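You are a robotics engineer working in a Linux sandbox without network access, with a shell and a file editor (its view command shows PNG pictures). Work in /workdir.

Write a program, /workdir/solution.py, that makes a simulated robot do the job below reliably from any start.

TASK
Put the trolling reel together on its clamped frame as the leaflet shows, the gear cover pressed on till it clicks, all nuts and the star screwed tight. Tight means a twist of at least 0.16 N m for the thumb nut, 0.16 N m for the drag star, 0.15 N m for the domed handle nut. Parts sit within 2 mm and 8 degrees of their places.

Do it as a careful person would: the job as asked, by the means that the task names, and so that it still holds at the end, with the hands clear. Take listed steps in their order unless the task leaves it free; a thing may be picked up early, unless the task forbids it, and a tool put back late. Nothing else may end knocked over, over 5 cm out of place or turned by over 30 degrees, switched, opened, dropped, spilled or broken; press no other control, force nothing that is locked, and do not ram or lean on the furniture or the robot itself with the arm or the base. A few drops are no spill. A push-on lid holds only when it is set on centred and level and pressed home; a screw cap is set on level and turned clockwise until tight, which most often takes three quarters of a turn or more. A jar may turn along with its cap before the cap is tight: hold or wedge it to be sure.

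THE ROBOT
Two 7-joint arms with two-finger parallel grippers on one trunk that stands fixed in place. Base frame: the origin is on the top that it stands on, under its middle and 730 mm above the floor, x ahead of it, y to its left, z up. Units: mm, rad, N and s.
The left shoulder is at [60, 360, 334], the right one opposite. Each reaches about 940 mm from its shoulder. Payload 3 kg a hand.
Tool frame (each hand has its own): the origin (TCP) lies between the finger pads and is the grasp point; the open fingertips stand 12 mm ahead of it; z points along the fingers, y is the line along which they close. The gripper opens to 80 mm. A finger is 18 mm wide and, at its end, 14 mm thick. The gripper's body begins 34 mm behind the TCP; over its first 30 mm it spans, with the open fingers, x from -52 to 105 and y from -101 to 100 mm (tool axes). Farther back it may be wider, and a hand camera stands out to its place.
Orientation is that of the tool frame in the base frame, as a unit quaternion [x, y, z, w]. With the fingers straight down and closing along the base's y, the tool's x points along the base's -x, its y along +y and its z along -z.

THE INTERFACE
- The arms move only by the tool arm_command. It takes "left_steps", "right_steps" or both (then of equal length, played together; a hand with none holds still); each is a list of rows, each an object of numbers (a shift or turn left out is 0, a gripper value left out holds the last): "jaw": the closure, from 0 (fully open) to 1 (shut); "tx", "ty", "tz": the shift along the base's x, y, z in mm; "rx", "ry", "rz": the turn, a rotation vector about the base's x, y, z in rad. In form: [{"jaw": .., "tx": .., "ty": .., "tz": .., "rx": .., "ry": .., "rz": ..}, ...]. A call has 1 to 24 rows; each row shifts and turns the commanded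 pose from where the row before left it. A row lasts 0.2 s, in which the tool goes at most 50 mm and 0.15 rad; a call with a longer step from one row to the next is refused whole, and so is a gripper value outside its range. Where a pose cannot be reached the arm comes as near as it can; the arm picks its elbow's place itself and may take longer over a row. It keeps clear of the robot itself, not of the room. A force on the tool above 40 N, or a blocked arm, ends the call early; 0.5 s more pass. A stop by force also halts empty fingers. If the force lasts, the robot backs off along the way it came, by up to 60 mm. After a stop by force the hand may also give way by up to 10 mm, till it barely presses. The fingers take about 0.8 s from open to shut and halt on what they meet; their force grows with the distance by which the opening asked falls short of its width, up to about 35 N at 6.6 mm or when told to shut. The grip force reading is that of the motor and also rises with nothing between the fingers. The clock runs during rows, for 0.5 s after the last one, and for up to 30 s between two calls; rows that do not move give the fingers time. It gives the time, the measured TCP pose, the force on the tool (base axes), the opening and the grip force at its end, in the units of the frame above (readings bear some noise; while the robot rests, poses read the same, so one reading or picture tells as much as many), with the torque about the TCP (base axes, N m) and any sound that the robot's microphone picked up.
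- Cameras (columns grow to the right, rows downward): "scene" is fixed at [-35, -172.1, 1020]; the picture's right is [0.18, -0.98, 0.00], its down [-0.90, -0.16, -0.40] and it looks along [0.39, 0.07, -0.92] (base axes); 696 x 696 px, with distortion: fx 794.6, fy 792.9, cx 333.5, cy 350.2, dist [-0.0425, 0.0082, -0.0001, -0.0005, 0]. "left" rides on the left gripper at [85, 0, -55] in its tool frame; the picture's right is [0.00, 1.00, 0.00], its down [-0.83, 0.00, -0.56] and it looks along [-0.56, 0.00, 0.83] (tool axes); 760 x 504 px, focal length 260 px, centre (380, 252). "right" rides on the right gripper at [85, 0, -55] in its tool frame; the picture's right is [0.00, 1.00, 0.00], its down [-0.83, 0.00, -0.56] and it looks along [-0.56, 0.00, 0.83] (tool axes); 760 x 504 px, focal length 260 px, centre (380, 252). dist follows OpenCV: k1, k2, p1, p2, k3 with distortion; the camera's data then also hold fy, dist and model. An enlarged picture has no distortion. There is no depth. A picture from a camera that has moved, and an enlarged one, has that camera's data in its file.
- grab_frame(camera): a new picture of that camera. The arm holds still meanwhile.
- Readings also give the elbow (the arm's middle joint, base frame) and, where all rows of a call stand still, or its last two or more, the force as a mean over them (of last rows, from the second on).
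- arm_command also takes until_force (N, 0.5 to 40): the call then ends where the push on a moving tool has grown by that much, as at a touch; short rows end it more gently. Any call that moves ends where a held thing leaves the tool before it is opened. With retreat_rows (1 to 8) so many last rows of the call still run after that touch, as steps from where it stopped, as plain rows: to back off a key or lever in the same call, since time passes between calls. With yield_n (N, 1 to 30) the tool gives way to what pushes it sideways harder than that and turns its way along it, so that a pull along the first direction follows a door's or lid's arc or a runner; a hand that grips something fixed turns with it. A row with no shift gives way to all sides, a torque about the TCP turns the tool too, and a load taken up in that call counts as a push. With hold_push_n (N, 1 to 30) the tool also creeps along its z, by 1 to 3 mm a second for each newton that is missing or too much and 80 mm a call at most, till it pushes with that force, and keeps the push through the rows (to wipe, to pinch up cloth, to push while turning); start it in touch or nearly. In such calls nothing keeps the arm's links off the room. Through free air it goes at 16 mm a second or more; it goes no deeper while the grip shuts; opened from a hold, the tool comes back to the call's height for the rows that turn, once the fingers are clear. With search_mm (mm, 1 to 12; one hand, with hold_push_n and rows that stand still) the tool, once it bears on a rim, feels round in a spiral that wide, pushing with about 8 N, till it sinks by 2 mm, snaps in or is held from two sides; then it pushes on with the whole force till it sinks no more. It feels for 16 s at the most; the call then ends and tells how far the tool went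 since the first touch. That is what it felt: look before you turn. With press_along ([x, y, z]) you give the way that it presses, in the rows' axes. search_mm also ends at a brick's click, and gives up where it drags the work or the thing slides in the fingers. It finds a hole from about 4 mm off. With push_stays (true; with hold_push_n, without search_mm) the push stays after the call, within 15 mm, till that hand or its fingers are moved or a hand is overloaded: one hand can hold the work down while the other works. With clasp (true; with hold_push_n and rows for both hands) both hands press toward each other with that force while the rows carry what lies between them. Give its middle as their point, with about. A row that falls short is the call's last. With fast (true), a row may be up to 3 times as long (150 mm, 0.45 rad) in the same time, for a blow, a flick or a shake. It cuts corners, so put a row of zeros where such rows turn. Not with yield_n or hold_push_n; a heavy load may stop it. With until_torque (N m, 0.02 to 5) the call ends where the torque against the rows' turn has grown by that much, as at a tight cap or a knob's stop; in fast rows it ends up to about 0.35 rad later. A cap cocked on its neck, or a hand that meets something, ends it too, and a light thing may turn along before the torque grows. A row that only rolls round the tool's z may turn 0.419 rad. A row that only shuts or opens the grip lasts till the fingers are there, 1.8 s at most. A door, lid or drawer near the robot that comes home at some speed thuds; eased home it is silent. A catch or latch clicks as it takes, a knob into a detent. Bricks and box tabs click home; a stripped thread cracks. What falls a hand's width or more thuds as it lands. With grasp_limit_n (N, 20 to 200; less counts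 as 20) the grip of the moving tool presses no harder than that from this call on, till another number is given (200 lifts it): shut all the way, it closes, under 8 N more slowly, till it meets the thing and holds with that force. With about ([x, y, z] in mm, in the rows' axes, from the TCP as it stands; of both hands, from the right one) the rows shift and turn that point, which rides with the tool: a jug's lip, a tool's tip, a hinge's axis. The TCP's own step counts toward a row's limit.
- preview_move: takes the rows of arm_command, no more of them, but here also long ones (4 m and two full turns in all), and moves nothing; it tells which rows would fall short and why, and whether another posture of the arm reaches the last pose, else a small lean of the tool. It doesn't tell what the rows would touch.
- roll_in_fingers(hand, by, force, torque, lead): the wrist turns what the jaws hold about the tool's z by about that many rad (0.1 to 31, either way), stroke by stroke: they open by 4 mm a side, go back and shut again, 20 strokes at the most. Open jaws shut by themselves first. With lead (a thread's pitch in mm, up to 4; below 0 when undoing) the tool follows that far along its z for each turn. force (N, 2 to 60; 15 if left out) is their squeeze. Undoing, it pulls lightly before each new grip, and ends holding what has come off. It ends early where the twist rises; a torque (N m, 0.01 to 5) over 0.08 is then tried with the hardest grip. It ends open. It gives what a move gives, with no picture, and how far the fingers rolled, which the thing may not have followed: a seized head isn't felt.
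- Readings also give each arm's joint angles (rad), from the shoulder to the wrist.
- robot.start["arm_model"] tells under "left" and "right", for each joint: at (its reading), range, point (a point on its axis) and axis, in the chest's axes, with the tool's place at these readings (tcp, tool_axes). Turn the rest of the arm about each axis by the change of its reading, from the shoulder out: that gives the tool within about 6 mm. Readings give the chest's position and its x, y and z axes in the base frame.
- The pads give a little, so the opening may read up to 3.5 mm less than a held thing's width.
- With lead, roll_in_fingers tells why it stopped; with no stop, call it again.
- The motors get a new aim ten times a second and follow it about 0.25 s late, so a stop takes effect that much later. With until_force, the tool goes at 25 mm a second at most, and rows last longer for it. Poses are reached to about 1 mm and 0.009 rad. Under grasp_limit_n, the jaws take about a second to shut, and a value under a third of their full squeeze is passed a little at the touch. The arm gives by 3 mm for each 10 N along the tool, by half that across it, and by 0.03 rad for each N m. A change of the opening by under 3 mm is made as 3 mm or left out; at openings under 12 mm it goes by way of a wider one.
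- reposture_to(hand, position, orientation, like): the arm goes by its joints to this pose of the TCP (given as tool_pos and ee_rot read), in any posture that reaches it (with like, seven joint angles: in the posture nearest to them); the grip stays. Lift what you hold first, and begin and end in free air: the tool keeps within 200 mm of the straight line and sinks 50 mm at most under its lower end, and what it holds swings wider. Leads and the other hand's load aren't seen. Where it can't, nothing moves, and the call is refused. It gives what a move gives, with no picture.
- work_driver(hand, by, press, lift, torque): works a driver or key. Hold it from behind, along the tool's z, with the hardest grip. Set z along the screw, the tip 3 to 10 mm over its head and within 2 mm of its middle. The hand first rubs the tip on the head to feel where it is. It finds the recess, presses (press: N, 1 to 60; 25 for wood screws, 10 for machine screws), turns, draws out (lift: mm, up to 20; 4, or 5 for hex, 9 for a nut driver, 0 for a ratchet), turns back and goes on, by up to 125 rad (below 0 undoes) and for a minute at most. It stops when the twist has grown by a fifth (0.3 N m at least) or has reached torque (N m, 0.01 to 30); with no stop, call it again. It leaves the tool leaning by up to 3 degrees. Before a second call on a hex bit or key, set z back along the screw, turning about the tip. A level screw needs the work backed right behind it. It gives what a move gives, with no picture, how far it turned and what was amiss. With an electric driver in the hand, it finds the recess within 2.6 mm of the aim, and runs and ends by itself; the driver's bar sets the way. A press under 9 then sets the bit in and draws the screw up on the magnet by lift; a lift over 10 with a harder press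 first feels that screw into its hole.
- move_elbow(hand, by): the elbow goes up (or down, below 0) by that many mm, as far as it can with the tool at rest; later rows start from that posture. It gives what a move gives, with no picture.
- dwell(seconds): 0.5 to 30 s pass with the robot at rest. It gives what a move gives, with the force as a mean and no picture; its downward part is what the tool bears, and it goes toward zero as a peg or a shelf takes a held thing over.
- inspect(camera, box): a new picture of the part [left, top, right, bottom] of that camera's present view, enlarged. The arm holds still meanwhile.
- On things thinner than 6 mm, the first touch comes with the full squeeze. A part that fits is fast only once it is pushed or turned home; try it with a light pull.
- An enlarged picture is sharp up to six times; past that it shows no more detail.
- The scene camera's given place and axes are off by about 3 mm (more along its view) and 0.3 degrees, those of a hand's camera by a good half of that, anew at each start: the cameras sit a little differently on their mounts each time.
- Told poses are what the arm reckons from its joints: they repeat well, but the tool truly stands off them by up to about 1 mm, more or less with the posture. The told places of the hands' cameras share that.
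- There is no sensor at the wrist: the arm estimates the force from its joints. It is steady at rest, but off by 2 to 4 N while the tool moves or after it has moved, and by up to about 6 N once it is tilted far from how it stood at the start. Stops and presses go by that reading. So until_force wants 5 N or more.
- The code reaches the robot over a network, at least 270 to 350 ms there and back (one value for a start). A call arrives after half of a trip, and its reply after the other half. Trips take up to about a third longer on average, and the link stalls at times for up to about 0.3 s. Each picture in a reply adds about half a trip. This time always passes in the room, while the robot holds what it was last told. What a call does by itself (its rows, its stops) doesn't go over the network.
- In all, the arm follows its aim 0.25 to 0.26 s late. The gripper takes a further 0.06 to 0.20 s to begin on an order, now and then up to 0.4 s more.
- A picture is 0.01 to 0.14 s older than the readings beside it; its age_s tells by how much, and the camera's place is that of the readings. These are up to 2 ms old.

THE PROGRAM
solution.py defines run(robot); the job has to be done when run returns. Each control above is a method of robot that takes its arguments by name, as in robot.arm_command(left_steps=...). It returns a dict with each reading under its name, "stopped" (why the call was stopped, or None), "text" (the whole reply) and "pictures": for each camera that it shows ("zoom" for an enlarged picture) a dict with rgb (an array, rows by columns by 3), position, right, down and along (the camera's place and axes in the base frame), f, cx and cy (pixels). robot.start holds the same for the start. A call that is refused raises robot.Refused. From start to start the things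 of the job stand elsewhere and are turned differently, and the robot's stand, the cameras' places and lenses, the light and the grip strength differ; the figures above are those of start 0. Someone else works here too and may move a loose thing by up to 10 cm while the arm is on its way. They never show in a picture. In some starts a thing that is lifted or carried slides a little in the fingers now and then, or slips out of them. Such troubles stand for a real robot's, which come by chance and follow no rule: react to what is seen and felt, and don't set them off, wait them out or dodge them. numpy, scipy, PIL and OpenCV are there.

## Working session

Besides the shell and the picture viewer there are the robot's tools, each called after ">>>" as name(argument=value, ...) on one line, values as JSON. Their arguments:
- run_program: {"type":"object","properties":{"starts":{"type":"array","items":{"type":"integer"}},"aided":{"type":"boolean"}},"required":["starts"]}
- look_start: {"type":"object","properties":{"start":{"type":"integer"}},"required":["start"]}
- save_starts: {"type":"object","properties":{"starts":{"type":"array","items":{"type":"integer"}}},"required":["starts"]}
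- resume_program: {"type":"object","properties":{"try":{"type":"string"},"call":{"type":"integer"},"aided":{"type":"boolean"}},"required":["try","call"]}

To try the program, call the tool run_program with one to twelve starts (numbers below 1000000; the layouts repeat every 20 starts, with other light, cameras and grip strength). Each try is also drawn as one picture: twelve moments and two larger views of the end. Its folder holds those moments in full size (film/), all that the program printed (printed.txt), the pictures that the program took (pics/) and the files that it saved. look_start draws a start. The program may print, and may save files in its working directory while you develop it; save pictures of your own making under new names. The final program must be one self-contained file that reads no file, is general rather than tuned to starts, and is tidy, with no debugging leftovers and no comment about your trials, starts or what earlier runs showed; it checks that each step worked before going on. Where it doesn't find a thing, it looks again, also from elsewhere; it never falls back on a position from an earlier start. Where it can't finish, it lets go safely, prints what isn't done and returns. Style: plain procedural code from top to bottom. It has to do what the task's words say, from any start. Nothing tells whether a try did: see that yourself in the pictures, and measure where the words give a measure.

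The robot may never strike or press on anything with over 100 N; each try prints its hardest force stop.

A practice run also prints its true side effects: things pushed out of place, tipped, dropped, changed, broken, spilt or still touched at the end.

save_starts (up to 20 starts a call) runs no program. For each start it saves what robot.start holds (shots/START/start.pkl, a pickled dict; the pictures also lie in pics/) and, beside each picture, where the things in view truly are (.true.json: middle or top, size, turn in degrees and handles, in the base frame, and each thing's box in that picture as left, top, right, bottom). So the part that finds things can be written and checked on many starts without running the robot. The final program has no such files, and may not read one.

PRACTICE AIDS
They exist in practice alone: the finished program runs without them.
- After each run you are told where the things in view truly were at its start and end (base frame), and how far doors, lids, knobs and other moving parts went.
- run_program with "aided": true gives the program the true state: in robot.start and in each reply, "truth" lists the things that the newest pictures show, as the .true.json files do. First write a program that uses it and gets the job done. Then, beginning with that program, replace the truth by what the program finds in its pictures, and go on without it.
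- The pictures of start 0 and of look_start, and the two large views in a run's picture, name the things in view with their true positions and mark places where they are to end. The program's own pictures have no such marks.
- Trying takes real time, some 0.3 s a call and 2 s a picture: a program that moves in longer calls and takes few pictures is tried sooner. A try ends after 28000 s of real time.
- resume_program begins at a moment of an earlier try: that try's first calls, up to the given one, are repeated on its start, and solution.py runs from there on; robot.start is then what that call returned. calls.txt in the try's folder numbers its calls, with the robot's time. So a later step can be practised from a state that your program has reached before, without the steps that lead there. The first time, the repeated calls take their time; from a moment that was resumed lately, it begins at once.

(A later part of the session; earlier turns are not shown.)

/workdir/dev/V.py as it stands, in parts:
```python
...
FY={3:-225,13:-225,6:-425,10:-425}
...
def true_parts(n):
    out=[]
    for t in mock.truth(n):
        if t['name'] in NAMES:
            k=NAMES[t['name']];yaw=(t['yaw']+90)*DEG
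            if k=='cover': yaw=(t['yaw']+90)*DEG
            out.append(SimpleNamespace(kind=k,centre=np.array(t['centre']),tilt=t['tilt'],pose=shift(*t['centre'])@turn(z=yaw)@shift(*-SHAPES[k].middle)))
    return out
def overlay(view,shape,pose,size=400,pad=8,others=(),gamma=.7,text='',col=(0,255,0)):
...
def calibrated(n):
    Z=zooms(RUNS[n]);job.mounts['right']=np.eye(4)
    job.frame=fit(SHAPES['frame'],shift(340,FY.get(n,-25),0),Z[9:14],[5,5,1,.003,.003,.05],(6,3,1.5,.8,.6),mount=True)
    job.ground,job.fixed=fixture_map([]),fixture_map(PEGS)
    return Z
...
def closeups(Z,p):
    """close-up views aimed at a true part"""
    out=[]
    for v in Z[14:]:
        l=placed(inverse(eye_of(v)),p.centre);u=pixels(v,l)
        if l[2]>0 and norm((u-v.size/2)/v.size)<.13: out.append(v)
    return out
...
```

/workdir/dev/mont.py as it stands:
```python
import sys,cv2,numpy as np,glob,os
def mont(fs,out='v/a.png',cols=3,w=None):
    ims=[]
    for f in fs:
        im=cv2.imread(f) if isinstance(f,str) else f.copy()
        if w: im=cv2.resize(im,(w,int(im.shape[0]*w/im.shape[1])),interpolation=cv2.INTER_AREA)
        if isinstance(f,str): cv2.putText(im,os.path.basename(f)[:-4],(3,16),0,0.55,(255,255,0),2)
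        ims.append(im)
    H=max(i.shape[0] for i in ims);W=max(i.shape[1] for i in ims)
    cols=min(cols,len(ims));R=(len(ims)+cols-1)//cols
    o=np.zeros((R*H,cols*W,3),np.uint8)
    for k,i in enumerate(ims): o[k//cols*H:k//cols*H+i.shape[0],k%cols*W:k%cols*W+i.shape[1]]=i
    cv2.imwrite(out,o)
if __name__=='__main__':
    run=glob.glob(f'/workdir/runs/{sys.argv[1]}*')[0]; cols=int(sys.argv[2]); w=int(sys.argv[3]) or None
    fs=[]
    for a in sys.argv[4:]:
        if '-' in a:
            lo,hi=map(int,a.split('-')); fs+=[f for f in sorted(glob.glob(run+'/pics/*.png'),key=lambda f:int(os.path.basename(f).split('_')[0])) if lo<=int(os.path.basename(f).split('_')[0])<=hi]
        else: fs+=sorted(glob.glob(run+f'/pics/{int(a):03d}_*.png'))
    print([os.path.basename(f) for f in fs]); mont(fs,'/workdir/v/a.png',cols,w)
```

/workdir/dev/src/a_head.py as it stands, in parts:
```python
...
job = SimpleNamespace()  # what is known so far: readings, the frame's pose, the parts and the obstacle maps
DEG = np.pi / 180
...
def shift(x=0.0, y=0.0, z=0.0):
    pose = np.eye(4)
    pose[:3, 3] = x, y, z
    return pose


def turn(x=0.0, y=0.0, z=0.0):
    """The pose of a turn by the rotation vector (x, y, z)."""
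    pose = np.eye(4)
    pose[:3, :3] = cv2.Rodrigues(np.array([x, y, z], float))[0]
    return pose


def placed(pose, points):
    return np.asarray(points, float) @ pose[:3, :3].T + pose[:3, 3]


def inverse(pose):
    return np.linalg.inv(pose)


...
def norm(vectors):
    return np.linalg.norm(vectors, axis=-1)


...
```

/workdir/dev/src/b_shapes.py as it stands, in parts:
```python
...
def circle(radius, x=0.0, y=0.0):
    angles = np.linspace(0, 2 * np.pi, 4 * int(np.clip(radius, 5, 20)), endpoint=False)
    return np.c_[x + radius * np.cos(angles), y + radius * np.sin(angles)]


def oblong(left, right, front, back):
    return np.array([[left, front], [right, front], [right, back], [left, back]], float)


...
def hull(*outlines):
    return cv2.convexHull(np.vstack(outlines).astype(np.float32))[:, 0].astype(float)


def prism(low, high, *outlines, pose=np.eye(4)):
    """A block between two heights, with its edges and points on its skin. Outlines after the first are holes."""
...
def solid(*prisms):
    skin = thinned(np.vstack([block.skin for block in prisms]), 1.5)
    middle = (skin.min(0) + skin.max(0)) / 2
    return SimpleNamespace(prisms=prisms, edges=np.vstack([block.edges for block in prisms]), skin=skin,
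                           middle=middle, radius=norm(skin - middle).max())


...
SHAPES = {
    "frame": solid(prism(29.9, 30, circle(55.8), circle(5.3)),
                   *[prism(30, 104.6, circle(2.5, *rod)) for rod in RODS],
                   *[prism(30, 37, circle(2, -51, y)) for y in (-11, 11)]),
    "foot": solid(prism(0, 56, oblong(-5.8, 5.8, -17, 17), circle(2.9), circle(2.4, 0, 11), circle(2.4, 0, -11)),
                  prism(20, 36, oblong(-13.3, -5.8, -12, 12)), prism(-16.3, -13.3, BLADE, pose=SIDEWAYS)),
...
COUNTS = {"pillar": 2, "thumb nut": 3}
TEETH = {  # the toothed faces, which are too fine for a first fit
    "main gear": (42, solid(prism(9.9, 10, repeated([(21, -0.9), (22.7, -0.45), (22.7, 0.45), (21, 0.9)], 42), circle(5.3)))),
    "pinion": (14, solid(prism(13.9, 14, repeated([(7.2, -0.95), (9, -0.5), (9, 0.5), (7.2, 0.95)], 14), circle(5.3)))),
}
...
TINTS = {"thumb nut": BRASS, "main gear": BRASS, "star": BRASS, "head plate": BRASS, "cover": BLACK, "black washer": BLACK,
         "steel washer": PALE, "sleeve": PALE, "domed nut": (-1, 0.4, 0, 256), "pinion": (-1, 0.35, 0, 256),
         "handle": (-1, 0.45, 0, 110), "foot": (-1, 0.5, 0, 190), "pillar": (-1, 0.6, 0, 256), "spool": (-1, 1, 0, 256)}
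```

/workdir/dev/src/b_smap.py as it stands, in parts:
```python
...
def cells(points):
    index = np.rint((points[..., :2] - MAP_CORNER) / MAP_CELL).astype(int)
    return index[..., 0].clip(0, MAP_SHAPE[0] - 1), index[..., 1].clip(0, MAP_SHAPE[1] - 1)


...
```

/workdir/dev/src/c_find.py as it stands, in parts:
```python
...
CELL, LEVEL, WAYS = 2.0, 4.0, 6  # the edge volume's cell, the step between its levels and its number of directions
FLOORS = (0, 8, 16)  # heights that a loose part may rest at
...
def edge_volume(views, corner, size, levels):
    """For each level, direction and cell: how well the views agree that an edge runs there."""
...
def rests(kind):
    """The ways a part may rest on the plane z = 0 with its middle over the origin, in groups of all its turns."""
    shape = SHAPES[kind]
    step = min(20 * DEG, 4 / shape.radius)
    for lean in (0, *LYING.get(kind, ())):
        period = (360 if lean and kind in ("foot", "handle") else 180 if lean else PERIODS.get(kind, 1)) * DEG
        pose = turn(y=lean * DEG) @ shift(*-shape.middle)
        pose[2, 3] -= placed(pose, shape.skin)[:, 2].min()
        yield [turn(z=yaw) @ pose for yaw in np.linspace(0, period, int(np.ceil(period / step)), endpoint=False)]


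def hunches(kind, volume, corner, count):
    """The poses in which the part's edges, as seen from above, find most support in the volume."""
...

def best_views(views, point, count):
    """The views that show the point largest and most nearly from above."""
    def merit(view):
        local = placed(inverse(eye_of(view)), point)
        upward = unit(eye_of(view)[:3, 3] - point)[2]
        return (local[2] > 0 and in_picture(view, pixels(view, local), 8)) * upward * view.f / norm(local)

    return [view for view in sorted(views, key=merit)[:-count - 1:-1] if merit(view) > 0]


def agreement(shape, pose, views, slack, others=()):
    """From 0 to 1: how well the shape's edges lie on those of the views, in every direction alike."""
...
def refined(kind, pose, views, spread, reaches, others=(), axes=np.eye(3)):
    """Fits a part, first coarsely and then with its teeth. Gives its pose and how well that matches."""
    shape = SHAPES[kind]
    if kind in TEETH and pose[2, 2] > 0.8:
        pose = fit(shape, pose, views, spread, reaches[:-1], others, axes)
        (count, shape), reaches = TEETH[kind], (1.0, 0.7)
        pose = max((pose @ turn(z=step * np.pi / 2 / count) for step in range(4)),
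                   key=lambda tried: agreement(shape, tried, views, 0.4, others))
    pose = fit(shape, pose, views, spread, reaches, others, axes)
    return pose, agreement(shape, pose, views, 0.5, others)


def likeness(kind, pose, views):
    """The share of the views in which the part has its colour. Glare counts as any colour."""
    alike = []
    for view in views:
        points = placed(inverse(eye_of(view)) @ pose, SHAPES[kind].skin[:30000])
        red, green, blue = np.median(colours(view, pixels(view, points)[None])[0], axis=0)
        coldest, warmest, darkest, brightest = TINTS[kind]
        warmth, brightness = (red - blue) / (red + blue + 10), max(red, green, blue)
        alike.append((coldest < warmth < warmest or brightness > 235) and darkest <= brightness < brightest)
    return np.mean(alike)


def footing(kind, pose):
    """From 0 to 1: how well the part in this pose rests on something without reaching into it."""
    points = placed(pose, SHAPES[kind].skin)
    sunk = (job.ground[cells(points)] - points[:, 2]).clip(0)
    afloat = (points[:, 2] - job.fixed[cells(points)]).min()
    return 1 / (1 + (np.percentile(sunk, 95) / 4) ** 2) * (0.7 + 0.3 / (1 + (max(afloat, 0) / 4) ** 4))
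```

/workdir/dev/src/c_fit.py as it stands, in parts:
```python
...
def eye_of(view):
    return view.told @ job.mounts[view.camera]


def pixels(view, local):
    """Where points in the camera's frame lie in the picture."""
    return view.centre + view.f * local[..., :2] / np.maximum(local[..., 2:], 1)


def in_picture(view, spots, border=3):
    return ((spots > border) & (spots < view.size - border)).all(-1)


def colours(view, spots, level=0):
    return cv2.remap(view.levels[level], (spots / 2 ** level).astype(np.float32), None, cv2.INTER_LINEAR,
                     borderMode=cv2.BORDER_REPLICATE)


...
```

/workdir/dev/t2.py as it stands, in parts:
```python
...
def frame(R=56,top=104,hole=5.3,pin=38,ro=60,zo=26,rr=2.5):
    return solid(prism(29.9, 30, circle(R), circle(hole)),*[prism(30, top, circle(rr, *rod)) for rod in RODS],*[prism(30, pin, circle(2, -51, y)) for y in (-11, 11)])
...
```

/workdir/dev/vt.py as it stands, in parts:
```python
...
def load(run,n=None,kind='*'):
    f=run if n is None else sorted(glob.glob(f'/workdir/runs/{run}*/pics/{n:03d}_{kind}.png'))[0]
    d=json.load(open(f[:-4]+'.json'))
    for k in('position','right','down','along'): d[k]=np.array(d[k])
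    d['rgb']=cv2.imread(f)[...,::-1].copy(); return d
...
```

View /workdir/v/a.png

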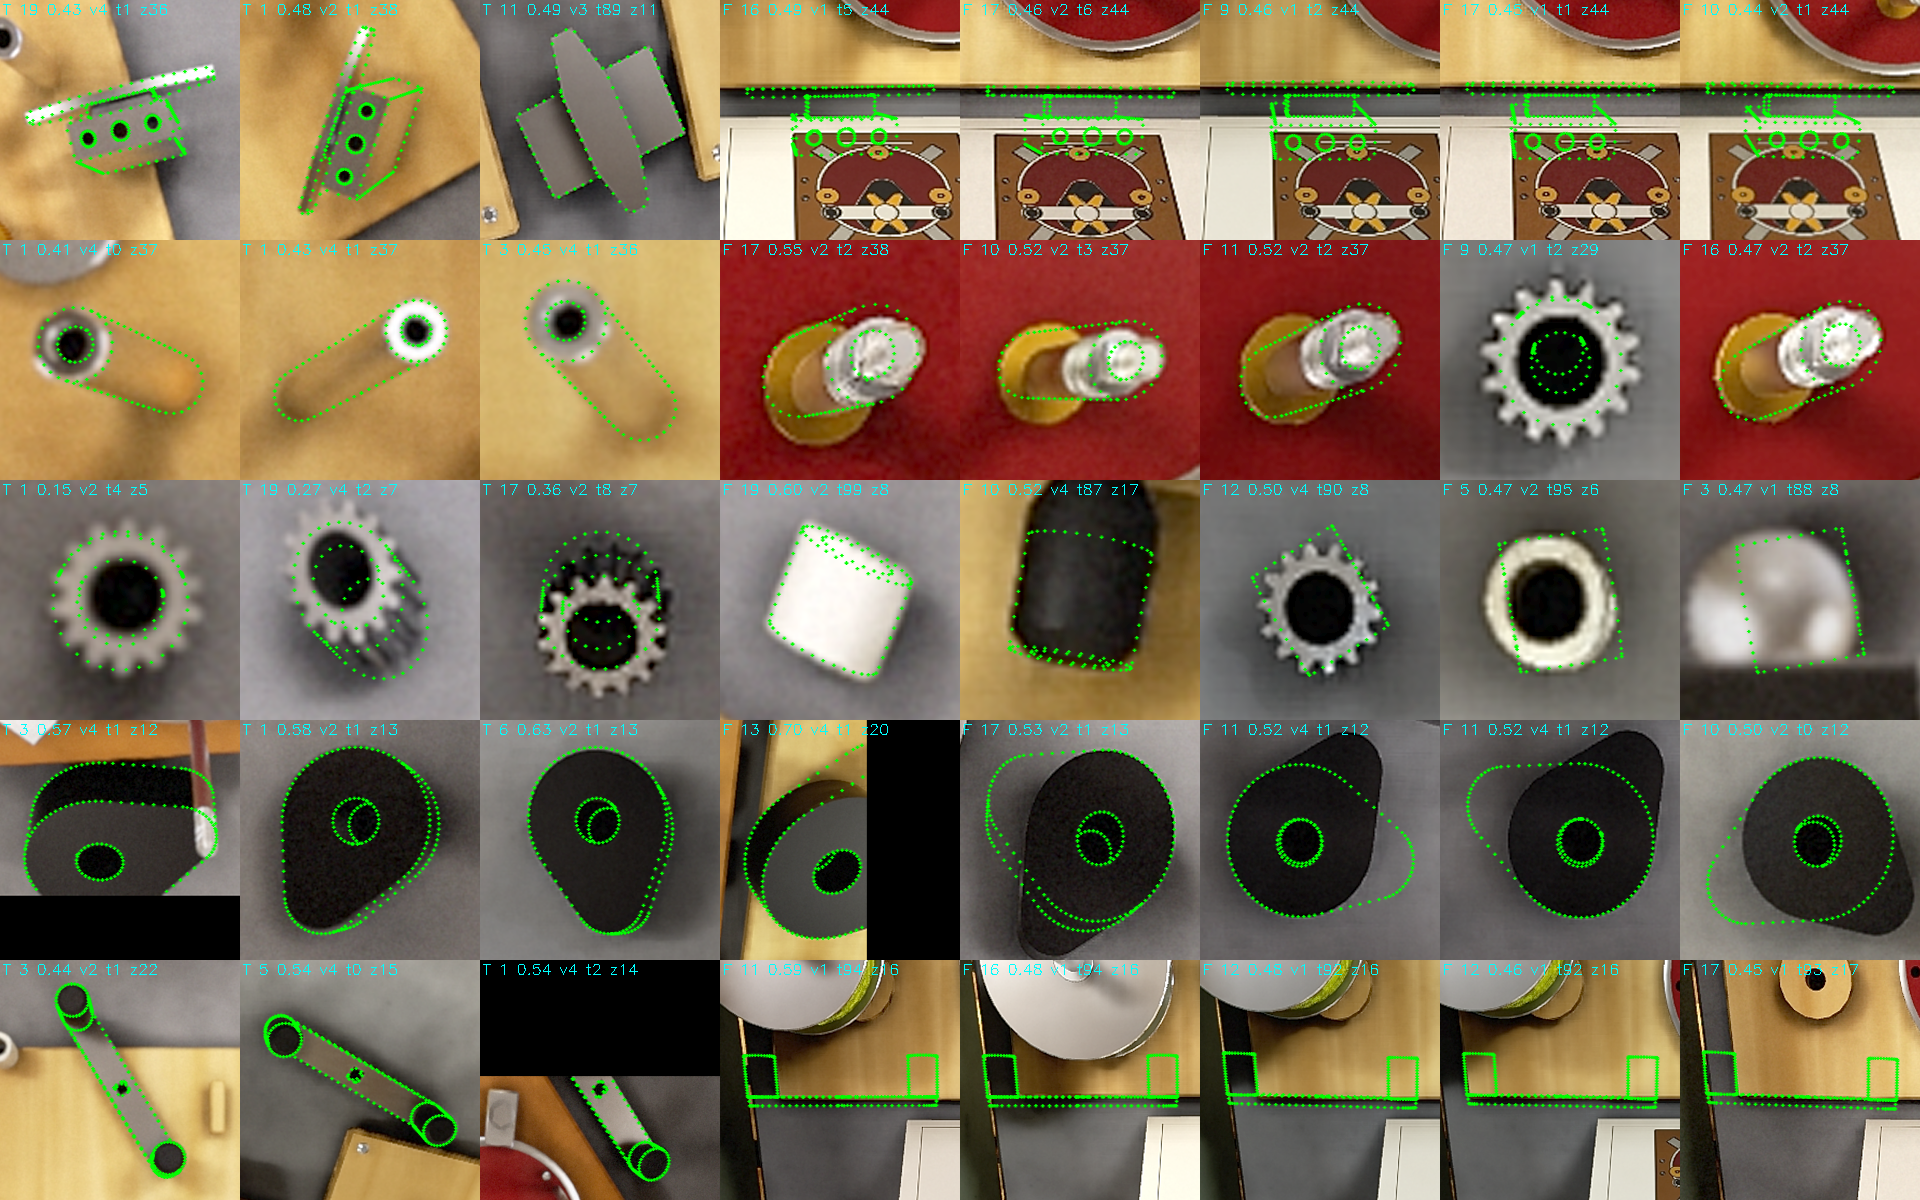

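```bash
cd /workdir/dev; python3 - <<'E'
s=open('src/b_shapes.py').read()
s=s.replace("the toothed faces, which are too fine for a first fit","the number of teeth and the toothed face")
s+='''DARK_SPOTS = {"foot": [(0, y, 55) for y in (-11, 0, 11)], "pillar": [(0, 0, 55)], "thumb nut": [(0, 0, 13)],
              "pinion": [(0, 0, 12)], "handle": [(0, -48, 18), (0, 48, 18)]}
'''
open('src/b_shapes.py','w').write(s)
s=open('src/c_find.py').read()
s=s.replace('''        pose = fit(shape, pose, views, spread, reaches[:-1], others, axes)
        (count, shape), reaches = TEETH[kind], (1.0, 0.7)
''','''        count, shape = TEETH[kind]
        pose, reaches = fit(shape, pose, views, spread, reaches[:-1], others, axes), (1.0, 0.7)
''')
a=s.index('def likeness(');b=s.index('def footing(')
s=s[:a]+'''def likeness(kind, pose, views):
    """From 0 to 1: how far the part has its colour, for which glare may stand, and its dark spots."""
    upright, spots, alike = pose[2, 2] > 0.8, DARK_SPOTS.get(kind, []), []
    for view in views:
        points = placed(inverse(eye_of(view)) @ pose, [*spots, *SHAPES[kind].skin[::3]])
        seen = colours(view, pixels(view, points)[None])[0].astype(float)
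        red, green, blue = np.median(seen, axis=0)
        coldest, warmest, darkest, brightest = TINTS[kind]
        warmth, brightness = (red - blue) / (red + blue + 10), max(red, green, blue)
        tinted = (coldest < warmth < warmest or brightness > 235) and darkest <= brightness < brightest
        spotted = not spots or seen[:len(spots)].max() < 90
        alike.append((0.5 + 0.5 * tinted) * (0.6 + 0.4 * spotted if upright or kind == "handle" else 0.75))
    return np.mean(alike)


'''+s[b:]
s+='''

def candidates(kinds, views, low, high, extra=4):
    """Poses that parts of these kinds may have between two corners of the table, each with its score, the best first."""
    size, found = np.ceil((high - low) / CELL).astype(int), []
    tallest = max(2 * SHAPES[kind].radius for kind in kinds)
    volume = edge_volume(views, low, size, int(min(tallest + max(FLOORS), 104) / LEVEL) + 1)
    for kind in kinds:
        for pose, _ in hunches(kind, volume, low, COUNTS.get(kind, 1) + extra):
            near = best_views(views, placed(pose, SHAPES[kind].middle), 4)
            if near:
                pose, score = refined(kind, pose, near, [3, 3, 1.5, 0.07, 0.07, 0.1], (4, 2, 1.2))
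                found.append(SimpleNamespace(kind=kind, pose=pose, score=score * likeness(kind, pose, near) * footing(kind, pose)))
    return sorted(found, key=lambda part: -part.score)


def body(part):
    return placed(part.pose, SHAPES[part.kind].skin)


def overlap(first, second):
    """Whether two parts would take up the same room."""
    ground = [{tuple(cell) for cell in np.rint(body(part)[:, :2] / 3)} for part in (first, second)]
    return len(ground[0] & ground[1]) > 0.25 * min(map(len, ground))


def chosen(found, known=()):
    """The best candidates that fit together with the known parts, no more of a kind than there are."""
    parts = list(known)
    for part in sorted(found, key=lambda part: -part.score * SHAPES[part.kind].radius ** 0.2):
        if sum(other.kind == part.kind for other in parts) < COUNTS.get(part.kind, 1) and not any(overlap(part, other) for other in parts):
            parts.append(part)
    return parts
'''
open('src/c_find.py','w').write(s)
E
cat > t7.py <<'E'
from V import *
for n in map(int,sys.argv[1:]):
    Z=calibrated(n);t=time.time()
    lo=np.array([10,FY.get(n,-25)-380.])
    C=candidates(list(SHAPES)[1:],Z[:14],lo,lo+[620,720]);P=chosen(C)
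    T=true_parts(n);out=[];left=list(P);off=job.frame[:3,3]-[340,FY.get(n,-25),0]
    for p in T:
        m=[q for q in left if q.kind==p.kind and norm(placed(q.pose,SHAPES[q.kind].middle)-p.centre-off)<8]
        if not m: out.append(f'MISS {p.kind} {p.centre}');continue
        q=m[0];left.remove(q);e=placed(q.pose,SHAPES[q.kind].middle)-p.centre-off;tl=np.arccos(abs(q.pose[2,2]))/DEG
        if norm(e)>3 or abs(tl-min(p.tilt,180-p.tilt))>6 or q.score<.35: out.append(f'{p.kind} e{np.round(e)} t{tl:.0f}/{p.tilt} s{q.score:.2f}')
    print(n,'%.0fs'%(time.time()-t),out,'extra',[(q.kind,*np.round(q.pose[:3,3]).tolist(),round(float(q.score),2)) for q in left])
E
export OMP_NUM_THREADS=1; python3 t7.py 9 2 11 19 3 5 10 2>&1 & python3 t7.py 12 13 16 17 18 1 6 2>&1; wait
```

```text
Traceback (most recent call last):
  File "/workdir/dev/t7.py", line 10, in <module>
    q=m[0];left.remove(q);e=placed(q.pose,SHAPES[q.kind].middle)-p.centre-off;tl=np.arccos(abs(q.pose[2,2]))/DEG
           ~~~~~~~~~~~^^^
ValueError: The truth value of an array with more than one element is ambiguous. Use a.any() or a.all()
Traceback (most recent call last):
  File "/workdir/dev/t7.py", line 10, in <module>
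    q=m[0];left.remove(q);e=placed(q.pose,SHAPES[q.kind].middle)-p.centre-off;tl=np.arccos(abs(q.pose[2,2]))/DEG
           ~~~~~~~~~~~^^^
ValueError: The truth value of an array with more than one element is ambiguous. Use a.any() or a.all()
```

```bash
cd /workdir/dev; sed -i 's/left.remove(q);/left=[w for w in left if w is not q];/' t7.py; export OMP_NUM_THREADS=1; python3 t7.py 9 2 11 19 3 5 10 2>&1 & python3 t7.py 12 13 16 17 18 1 6 2>&1; wait
```

```text
9 17s ['thumb nut e[-0. -1. -4.] t8/90 s0.32'] extra [('domed nut', 168.0, 73.0, -1.0, 0.68)]
2 16s ['main gear e[-0.  1.  3.] t7/0 s0.35'] extra [('domed nut', 73.0, -140.0, -1.0, 0.66)]
11 17s ['thumb nut e[-1. -0. -0.] t1/0 s0.30'] extra [('domed nut', 245.0, -176.0, 7.0, 0.65)]
19 15s ['spool e[-2. -2. -3.] t2/11 s0.43', 'pinion e[ 2. -0. -0.] t7/0 s0.22'] extra [('domed nut', 219.0, -29.0, -0.0, 0.63)]
3 14s ['pinion e[-1. -1. -1.] t3/0 s0.29', 'main gear e[-0.  0.  2.] t1/0 s0.33', 'handle e[-0. -1. -1.] t1/0 s0.35'] extra [('domed nut', 129.0, -486.0, 1.0, 0.66)]
5 18s [] extra [('domed nut', 134.0, -123.0, 0.0, 0.65)]
10 17s ['main gear e[ 0. -1. -5.] t1/0 s0.48', 'domed nut e[ 0. -1. -3.] t4/0 s0.56'] extra [('thumb nut', 131.0, -196.0, 0.0, 0.69)]
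12 17s [] extra [('domed nut', 143.0, -19.0, -0.0, 0.79)]
13 16s ['main gear e[-1.  1.  1.] t4/0 s0.34'] extra [('domed nut', 161.0, -170.0, -0.0, 0.66)]
16 17s ['thumb nut e[ 0.  0. -1.] t7/0 s0.79'] extra [('thumb nut', 101.0, 11.0, 1.0, 0.72)]
17 16s ['spool e[ 4. -0.  1.] t1/16 s0.57', 'pinion e[-2.  1. -2.] t5/0 s0.29'] extra [('domed nut', 412.0, -317.0, 8.0, 0.69)]
18 17s [] extra [('domed nut', 384.0, -400.0, 11.0, 0.24)]
1 18s ['pinion e[ 1. -1. -2.] t1/0 s0.27', 'star e[ 2.  1. -5.] t1/0 s0.41'] extra [('domed nut', 170.0, -173.0, 1.0, 0.56)]
6 17s ['main gear e[ 1. -1. -6.] t1/0 s0.50'] extra [('domed nut', 207.0, -442.0, 1.0, 0.69)]
```

```bash
cd /workdir/dev; cat >> src/c_find.py <<'E'


def pinned_down(kind, views, point, reach=20.0):
    """The part of this kind near the point, fitted finely to close views, or None."""
    found = candidates([kind], views, point[:2] - reach - SHAPES[kind].radius, point[:2] + reach + SHAPES[kind].radius, 1)
    found = [part for part in found if norm(placed(part.pose, SHAPES[kind].middle) - point) < reach + 10][:3]
    for part in found:
        tries = [refined(kind, part.pose, views, [2, 2, 2, lean, lean, 0.1], reaches)
                 for lean, reaches in ((0.02, (2, 1, 0.5)), (0.2, (8, 4, 2, 1, 0.5)))]
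        part.pose, score = max(tries, key=lambda tried: tried[1])
        part.score = score * likeness(kind, part.pose, views) * footing(kind, part.pose)
    return max(found, key=lambda part: part.score, default=None)
E
cat > t10.py <<'E'
from V import *
import pickle
rows=[]
for n in map(int,sys.argv[2:]):
    Z=calibrated(n);off=job.frame[:3,3]-[340,FY.get(n,-25),0]
    for p in true_parts(n):
        vs=closeups(Z,p)[:2]
        if len(vs)<2: continue
        t=time.time();q=pinned_down(p.kind,vs,p.centre+off+[3,-2,2]);t=time.time()-t
        if q is None: print(n,p.kind,'NONE');continue
        e=placed(q.pose,SHAPES[q.kind].middle)-p.centre-off;tl=np.arccos(abs(q.pose[2,2]))/DEG
        riv={}
        if p.kind in('pinion','sleeve','thumb nut','domed nut'):
            for k in('pinion','sleeve','thumb nut','domed nut'):
                if k!=p.kind: r=pinned_down(k,vs,p.centre+off);riv[k]=r.score if r else 0
        rows.append(dict(n=n,kind=p.kind,e=e,tl=tl,tt=p.tilt,s=q.score,t=t,riv=riv,pose=q.pose,c=p.centre))
pickle.dump(rows,open(f'/tmp/cl{sys.argv[1]}.pkl','wb'))
E
cat > t11.py <<'E'
from V import *
import pickle
R=sum([pickle.load(open(f'/tmp/cl{c}.pkl','rb')) for c in 'ab'],[]);ims=[]
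for k in list(SHAPES)[1:]:
    r=[x for x in R if x['kind']==k]
    if not r: continue
    e=np.array([x['e'] for x in r]);print(k,len(r),'s',np.percentile([x['s'] for x in r],[0,50]),'e med',np.median(e,0),'tilt err',np.percentile([abs(x['tl']-x['tt']) for x in r],[50,100]),'t %.1f'%np.mean([x['t'] for x in r]),{j:round(float(max(x['riv'][j] for x in r)),2) for j in r[0]['riv']})
    for x in r:
        if norm(x['e']-np.median(e,0))>1.6 or abs(x['tl']-x['tt'])>3 or x['tt']:
            print('    ',x['n'],x['e'],'t %.0f/%d s %.2f'%(x['tl'],x['tt'],x['s']))
            if len(sys.argv)>1 and (norm(x['e']-np.median(e,0))>1.6 or abs(x['tl']-x['tt'])>3) and len(ims)<24:
                Z=calibrated(x['n']);ims+=[overlay(v,SHAPES[k],x['pose'],320,text=f"{x['n']} {k}") for v in closeups(Z,SimpleNamespace(centre=x['c']))[:2]]
if ims: mont(ims,'/workdir/v/a.png',6)
E
export OMP_NUM_THREADS=1; python3 t10.py a 9 2 11 19 5 10 2>&1 & python3 t10.py b 12 13 16 17 18 6 2>&1; wait; python3 t11.py x
```

```text
foot 8 s [0.63 0.73] e med [-0.14  0.41  0.39] tilt err [0.5  1.26] t 0.9 {}
     11 [ 0.03 -0.3   0.6 ] t 90/90 s 0.63
pillar 15 s [0.66 0.78] e med [-0.15  0.17 -0.39] tilt err [0.39 1.35] t 0.4 {}
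spool 9 s [0.64 0.85] e med [ 0.25 -0.13 -1.04] tilt err [0.32 6.46] t 0.4 {}
     19 [ 0.25 -0.15 -0.48] t 9/11 s 0.76
     17 [ 2.1  -0.02  1.4 ] t 10/16 s 0.64
thumb nut 12 s [0.4  0.76] e med [0.14 0.19 0.23] tilt err [2.21 9.95] t 0.5 {'pinion': 0.23, 'sleeve': 0.33, 'domed nut': 0.37}
     9 [-5.04 -1.14  2.04] t 80/90 s 0.40
     6 [0.35 0.57 0.76] t 3/0 s 0.77
main gear 4 s [0.62 0.66] e med [0.31 0.53 0.68] tilt err [3.57 8.34] t 0.6 {}
     19 [1.   0.67 1.76] t 8/0 s 0.64
     10 [-0.07 -0.15 -0.01] t 4/0 s 0.62
pinion 5 s [0.55 1.  ] e med [ 0.05 -0.11  0.01] tilt err [0.34 1.58] t 0.5 {'sleeve': 0.39, 'thumb nut': 0.16, 'domed nut': 0.31}
     18 [-0.46 -0.3   1.79] t 0/0 s 0.55
black washer 10 s [0.61 0.65] e med [ 0.05 -0.01 -0.65] tilt err [0.76 3.1 ] t 0.3 {}
     16 [ 0.23  0.05 -1.73] t 3/0 s 0.61
steel washer 7 s [0.61 0.92] e med [-0.15  0.05 -0.41] tilt err [0.52 2.4 ] t 0.2 {}
sleeve 8 s [0.27 0.93] e med [ 0.26  0.02 -0.34] tilt err [ 0.93 89.8 ] t 0.3 {'pinion': 0.58, 'thumb nut': 0.28, 'domed nut': 0.38}
     19 [0.7  0.24 1.27] t 88/90 s 0.71
     16 [ 0.4   0.57 -0.95] t 13/15 s 0.93
     18 [ 0.3  -0.58 -0.64] t 90/0 s 0.27
cover 6 s [0.67 0.8 ] e med [ 0.21 -0.17 -0.31] tilt err [0.95 3.24] t 0.4 {}
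     5 [ 0.39 -0.17 -0.3 ] t 10/11 s 0.86
     12 [-0.58 -0.19 -1.28] t 3/0 s 0.67
star 7 s [0.62 0.85] e med [ 0.14 -0.05  0.38] tilt err [0.56 0.7 ] t 0.3 {}
handle 7 s [0.54 0.66] e med [0.08 0.16 0.04] tilt err [0.6  2.15] t 0.9 {}
     2 [-1.15  0.32  0.34] t 85/87 s 0.61
     10 [ 0.08  0.11 -0.19] t 87/87 s 0.54
     13 [-0.68  0.16  1.28] t 6/7 s 0.55
     18 [ 0.22 -0.26  0.22] t 11/10 s 0.66
```

View /workdir/v/a.png

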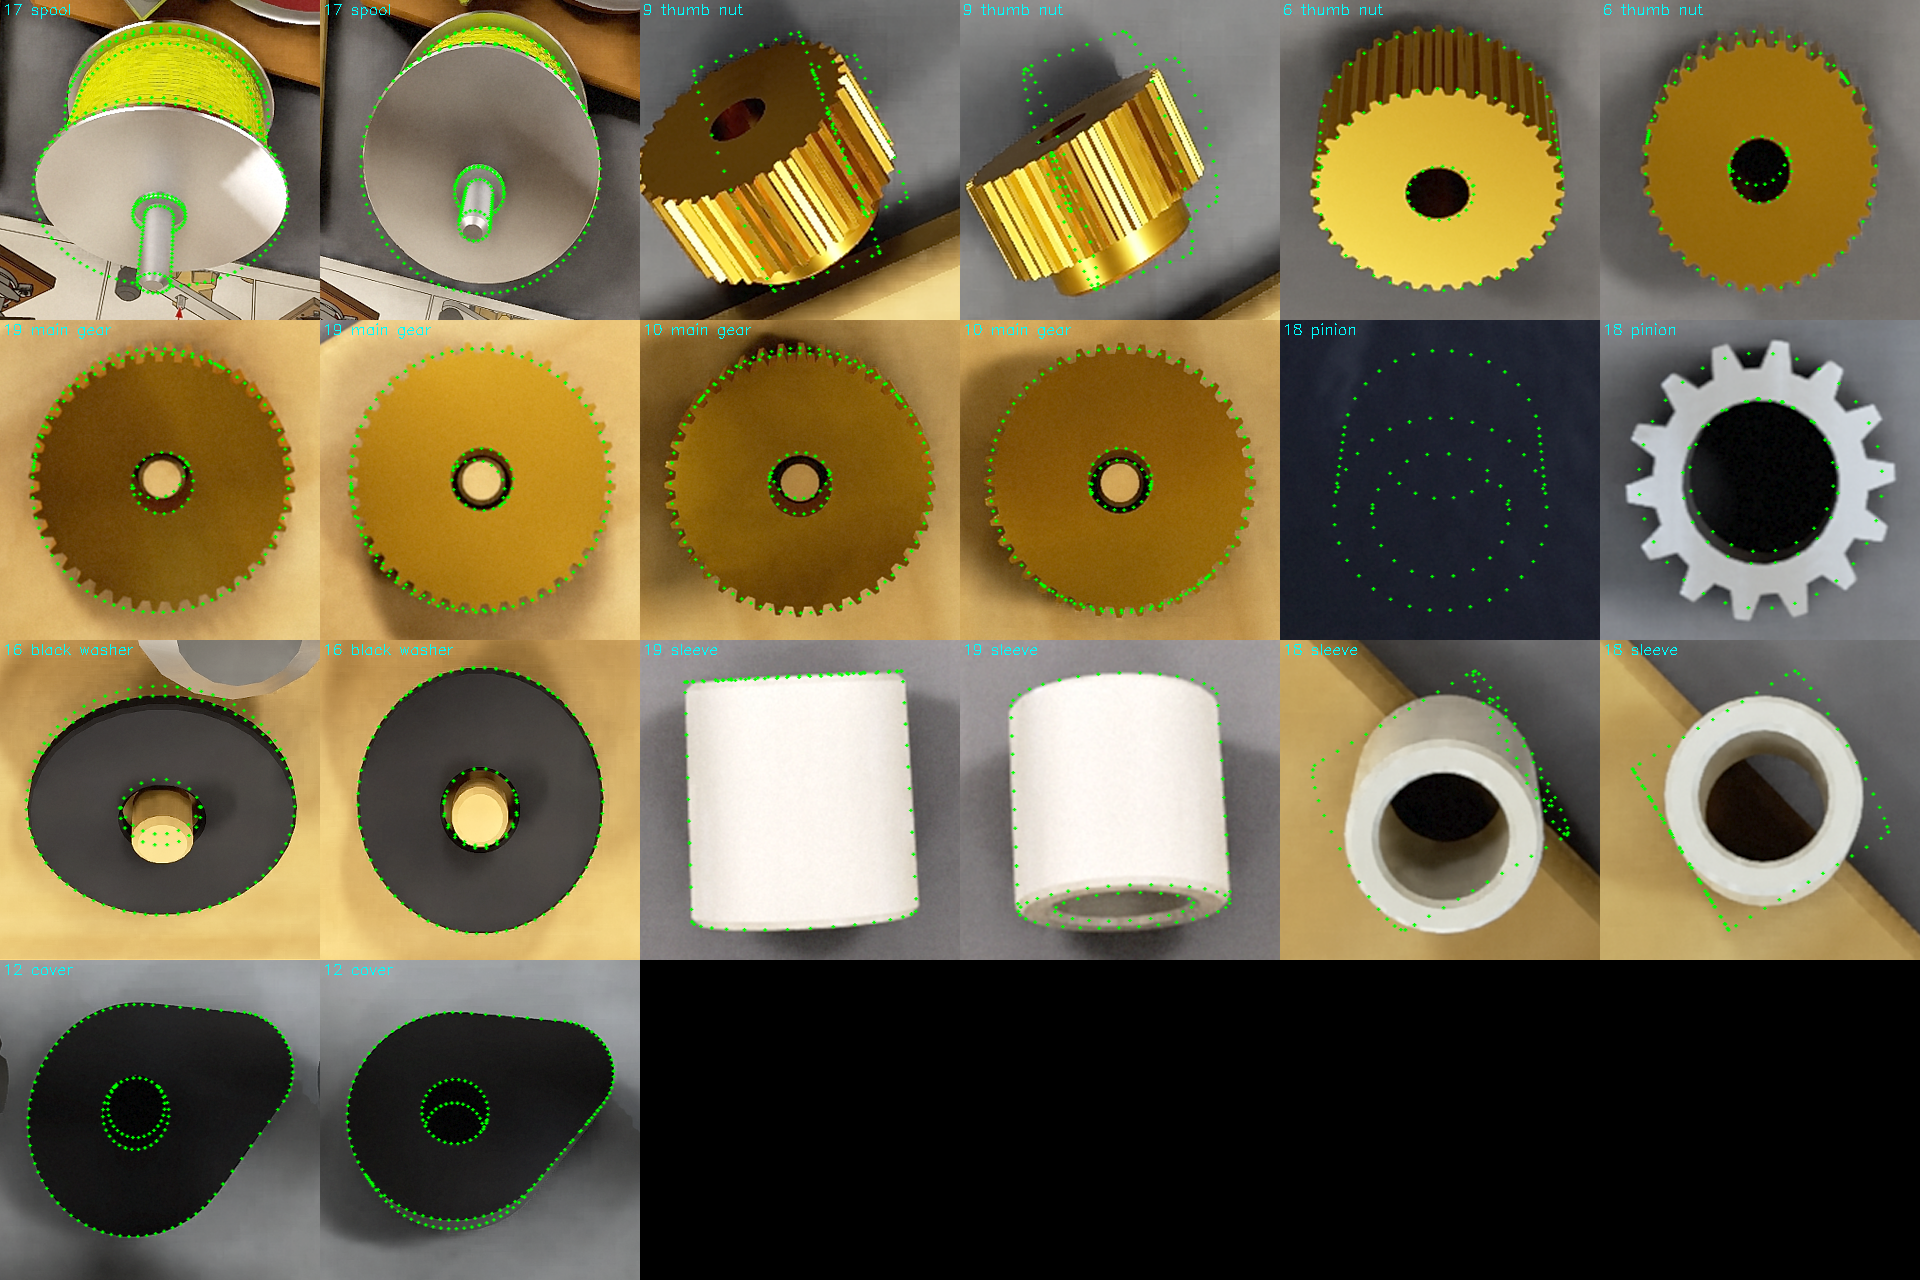

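```bash
cd /workdir/dev; python3 - <<'E'
s=open('src/c_find.py').read()
a=s.index('def pinned_down(')
s=s[:a]+'''def turned_about(point, vector):
    return shift(*point) @ turn(*vector) @ shift(*-np.asarray(point))


def pinned_down(kind, views, point, reach=20.0):
    """The part of this kind near the point, fitted finely to close views, or None."""
    shape, fits = SHAPES[kind], []
    found = candidates([kind], views, point[:2] - reach - shape.radius, point[:2] + reach + shape.radius, 1)
    for part in [part for part in found if norm(placed(part.pose, shape.middle) - point) < reach + 10][:3]:
        middle = placed(part.pose, shape.middle)
        if part.pose[2, 2] > 0.8:
            level = shift(*middle) @ turn(z=np.arctan2(part.pose[1, 0], part.pose[0, 0])) @ shift(*-shape.middle)
            seeds = [(level, 0.003)] + [(turned_about(middle, (0.2 * np.cos(way), 0.2 * np.sin(way), 0)) @ level, 0.15)
                                        for way in np.arange(5) * 72 * DEG]
        else:
            seeds = [(turned_about(middle, (0, 0, way)) @ part.pose, 0.1) for way in np.arange(8) * 45 * DEG]
        for seed, lean in seeds:
            pose, score = refined(kind, seed, views, [3, 3, 3, lean, lean, 0.2], (np.clip(shape.radius / 6, 3, 8), 3, 1.5, 0.6))
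            score *= likeness(kind, pose, views) * footing(kind, pose) * (1 if lean < 0.01 else 0.88)
            fits.append(SimpleNamespace(kind=kind, pose=pose, score=score))
    return max(fits, key=lambda part: part.score, default=None)
'''
s=s.replace('''        return (local[2] > 0 and in_picture(view, pixels(view, local), 8)) * upward * view.f / norm(local)
''','''        shown = local[2] > 0 and in_picture(view, pixels(view, local), 8) and in_sight(point, eye_of(view)[None, :3, 3])[0]
        return shown * upward * view.f / norm(local)
''')
s=s.replace('''def best_views(''','''def in_sight(point, eyes):
    """From which of the eyes no furniture hides the point."""
    rays = point + np.linspace(0.1, 1, 40)[:, None, None] * (eyes - point)
    return (rays[..., 2] > job.ground[cells(rays)] - 6).all(0)


def best_views(''')
s=s.replace('''period = (360 if lean and kind in ("foot", "handle") else 180 if lean else PERIODS.get(kind, 1)) * DEG''','''period = (360 if lean else PERIODS.get(kind, 1)) * DEG''')
open('src/c_find.py','w').write(s)
E
cat > t12.py <<'E'
from V import *
Z=calibrated(18);p=[p for p in true_parts(18) if p.kind=='sleeve'][0];vs=closeups(Z,p)[:2];print(p.centre)
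for c in candidates(['sleeve'],vs,p.centre[:2]-30,p.centre[:2]+30,1): print(c.pose[:3,3],c.pose[2,2],c.score,likeness('sleeve',c.pose,vs),footing('sleeve',c.pose))
E
python3 t12.py
export OMP_NUM_THREADS=1; python3 t10.py a 9 2 11 19 5 10 2>&1 & python3 t10.py b 12 13 16 17 18 6 2>&1; wait; python3 t11.py
```

```text
[ 202. -197.   16.]
[ 203.71 -196.95    8.15] 0.9999961339897959 0.9514483064735378 1.0 0.9999997096980804
[ 207.15 -190.26   11.86] 0.04290347723873113 0.06720557219208122 0.375 0.5817554408805055
[ 196.27 -186.12    0.43] 0.9998290682735506 0.05879272619896835 0.5 0.5194847169916689
[ 202.15 -205.41    8.5 ] 0.016856167770203698 0.05773988435938848 0.5625 0.24221926262965074
foot 8 s [0.56 0.73] e med [-0.12  0.41  0.31] tilt err [0.18 0.49] t 1.6 {}
     11 [ 0.03 -0.29  0.58] t 90/90 s 0.56
pillar 15 s [0.65 0.79] e med [-0.08  0.16 -0.37] tilt err [0.1  0.16] t 0.5 {}
spool 9 s [0.57 0.84] e med [ 0.22  0.04 -1.04] tilt err [0.12 4.56] t 0.8 {}
     19 [ 0.48 -0.24 -0.07] t 11/11 s 0.69
     17 [1.58 1.13 0.44] t 11/16 s 0.57
thumb nut 12 s [0.48 0.75] e med [ 0.04  0.2  -0.01] tilt err [ 0.03 73.71] t 1.0 {'pinion': 0.21, 'sleeve': 0.38, 'domed nut': 0.36}
     9 [-0.28 -0.87 -2.12] t 16/90 s 0.48
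main gear 4 s [0.6  0.61] e med [0.48 0.45 1.13] tilt err [0.03 4.44] t 1.4 {}
     13 [0.52 0.28 0.15] t 4/0 s 0.60
pinion 5 s [0.54 1.  ] e med [ 0.02 -0.19  0.01] tilt err [0.02 0.05] t 1.0 {'sleeve': 0.36, 'thumb nut': 0.15, 'domed nut': 0.28}
     18 [-0.49 -0.29  1.75] t 0/0 s 0.54
black washer 10 s [0.61 0.64] e med [ 0.06 -0.03 -0.7 ] tilt err [0.1  3.16] t 0.5 {}
     13 [ 0.25  0.25 -1.96] t 3/0 s 0.74
steel washer 7 s [0.6  0.92] e med [-0.16  0.03 -0.36] tilt err [0.03 0.07] t 0.5 {}
sleeve 8 s [0.62 0.91] e med [ 0.12  0.01 -0.41] tilt err [0.17 9.2 ] t 0.8 {'pinion': 0.59, 'thumb nut': 0.23, 'domed nut': 0.33}
     19 [0.71 0.27 1.31] t 88/90 s 0.62
     16 [ 0.4   0.58 -0.97] t 14/15 s 0.83
     18 [-0.63 -0.94 -0.47] t 9/0 s 0.63
cover 6 s [0.76 0.79] e med [ 0.19 -0.15 -0.26] tilt err [0.13 0.61] t 0.8 {}
     5 [ 0.39 -0.18 -0.31] t 10/11 s 0.76
star 7 s [0.61 0.85] e med [ 0.12 -0.04  0.38] tilt err [0.05 0.06] t 0.6 {}
handle 7 s [0.48 0.58] e med [ 0.23  0.2  -0.07] tilt err [0.33 6.93] t 1.7 {}
     2 [-1.13  0.52  0.51] t 85/87 s 0.54
     10 [ 0.05  0.11 -0.09] t 87/87 s 0.48
     13 [0.73 0.54 1.69] t 0/7 s 0.50
     18 [ 0.23 -0.26  0.18] t 11/10 s 0.58
```

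```bash
cd /workdir/dev; cat > t13.py <<'E'
from V import *
D={}
for n in (9,2,11,16,12,5,17,13,19):
    Z=calibrated(n);off=job.frame[:3,3]-[340,FY.get(n,-25),0]
    for p in true_parts(n):
        vs=closeups(Z,p)[:2]
        if len(vs)==2 and not p.tilt and p.kind in('spool','black washer','handle','thumb nut') and len(D.setdefault(p.kind,[]))<4: D[p.kind].append((job.mounts['right'],vs,shift(*off)@p.pose))
def scan(kind,make,start,steps):
    def ev(x):
        s=make(*x);r=[];z=[]
        for m,vs,q in D[kind]:
            job.mounts['right']=m;w=fit(s,q,vs,[2,2,1,.003,.003,.03],(2,.8));r.append(agreement(s,w,vs,.3));z.append(w[2,3]-q[2,3])
        return np.mean(r),np.mean(z)
    x=list(start);b=ev(x)
    for _ in range(2):
        for i,st in enumerate(steps):
            for sg in(1,-1):
                while True:
                    y=list(x);y[i]+=sg*st;c=ev(y)
                    if c[0]>b[0]+.002: x,b=y,c
                    else: break
    print(kind,np.array(x),np.array(b))
scan('spool',lambda a,b,c,d,e,R,w:solid(prism(0,10,circle(5)),prism(a,b,circle(R)),prism(b,c,circle(w)),prism(c,61,circle(R)),prism(61,d,circle(9)),prism(d,e,circle(5))),(10,12,59,63,90,43,38.5),(.5,.5,.5,.5,.7,.2,.4))
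scan('black washer',lambda h,R,r:solid(prism(0,h,circle(R),circle(r))),(2.5,18,5.5),(.4,.15,.15))
scan('handle',lambda h,w,k0,k1,R,y,s:solid(prism(0,h,hull(circle(w,0,48),circle(w,0,-48)),oblong(-s,s,-s,s)),*[prism(k0,k1,circle(R,0,v)) for v in(-y,y)]),(5,8,6,27,8.5,48,3.4),(.5,.2,.7,.7,.2,.3,.15))
scan('thumb nut',lambda b,R,r:solid(prism(0,b,circle(7)),prism(b,14,circle(R),circle(r))),(4,10.7,2.9),(.4,.15,.1))
E
python3 t13.py
```

```text
spool [11.  12.  59.  63.  90.  43.  38.5] [ 0.81 -0.21]
black washer [ 1.7 18.   5.5] [0.86 0.15]
handle [ 6.   8.  11.6 27.   8.9 48.   3.4] [ 0.81 -1.16]
thumb nut [ 4.4 10.7  2.9] [ 0.59 -0.01]
```

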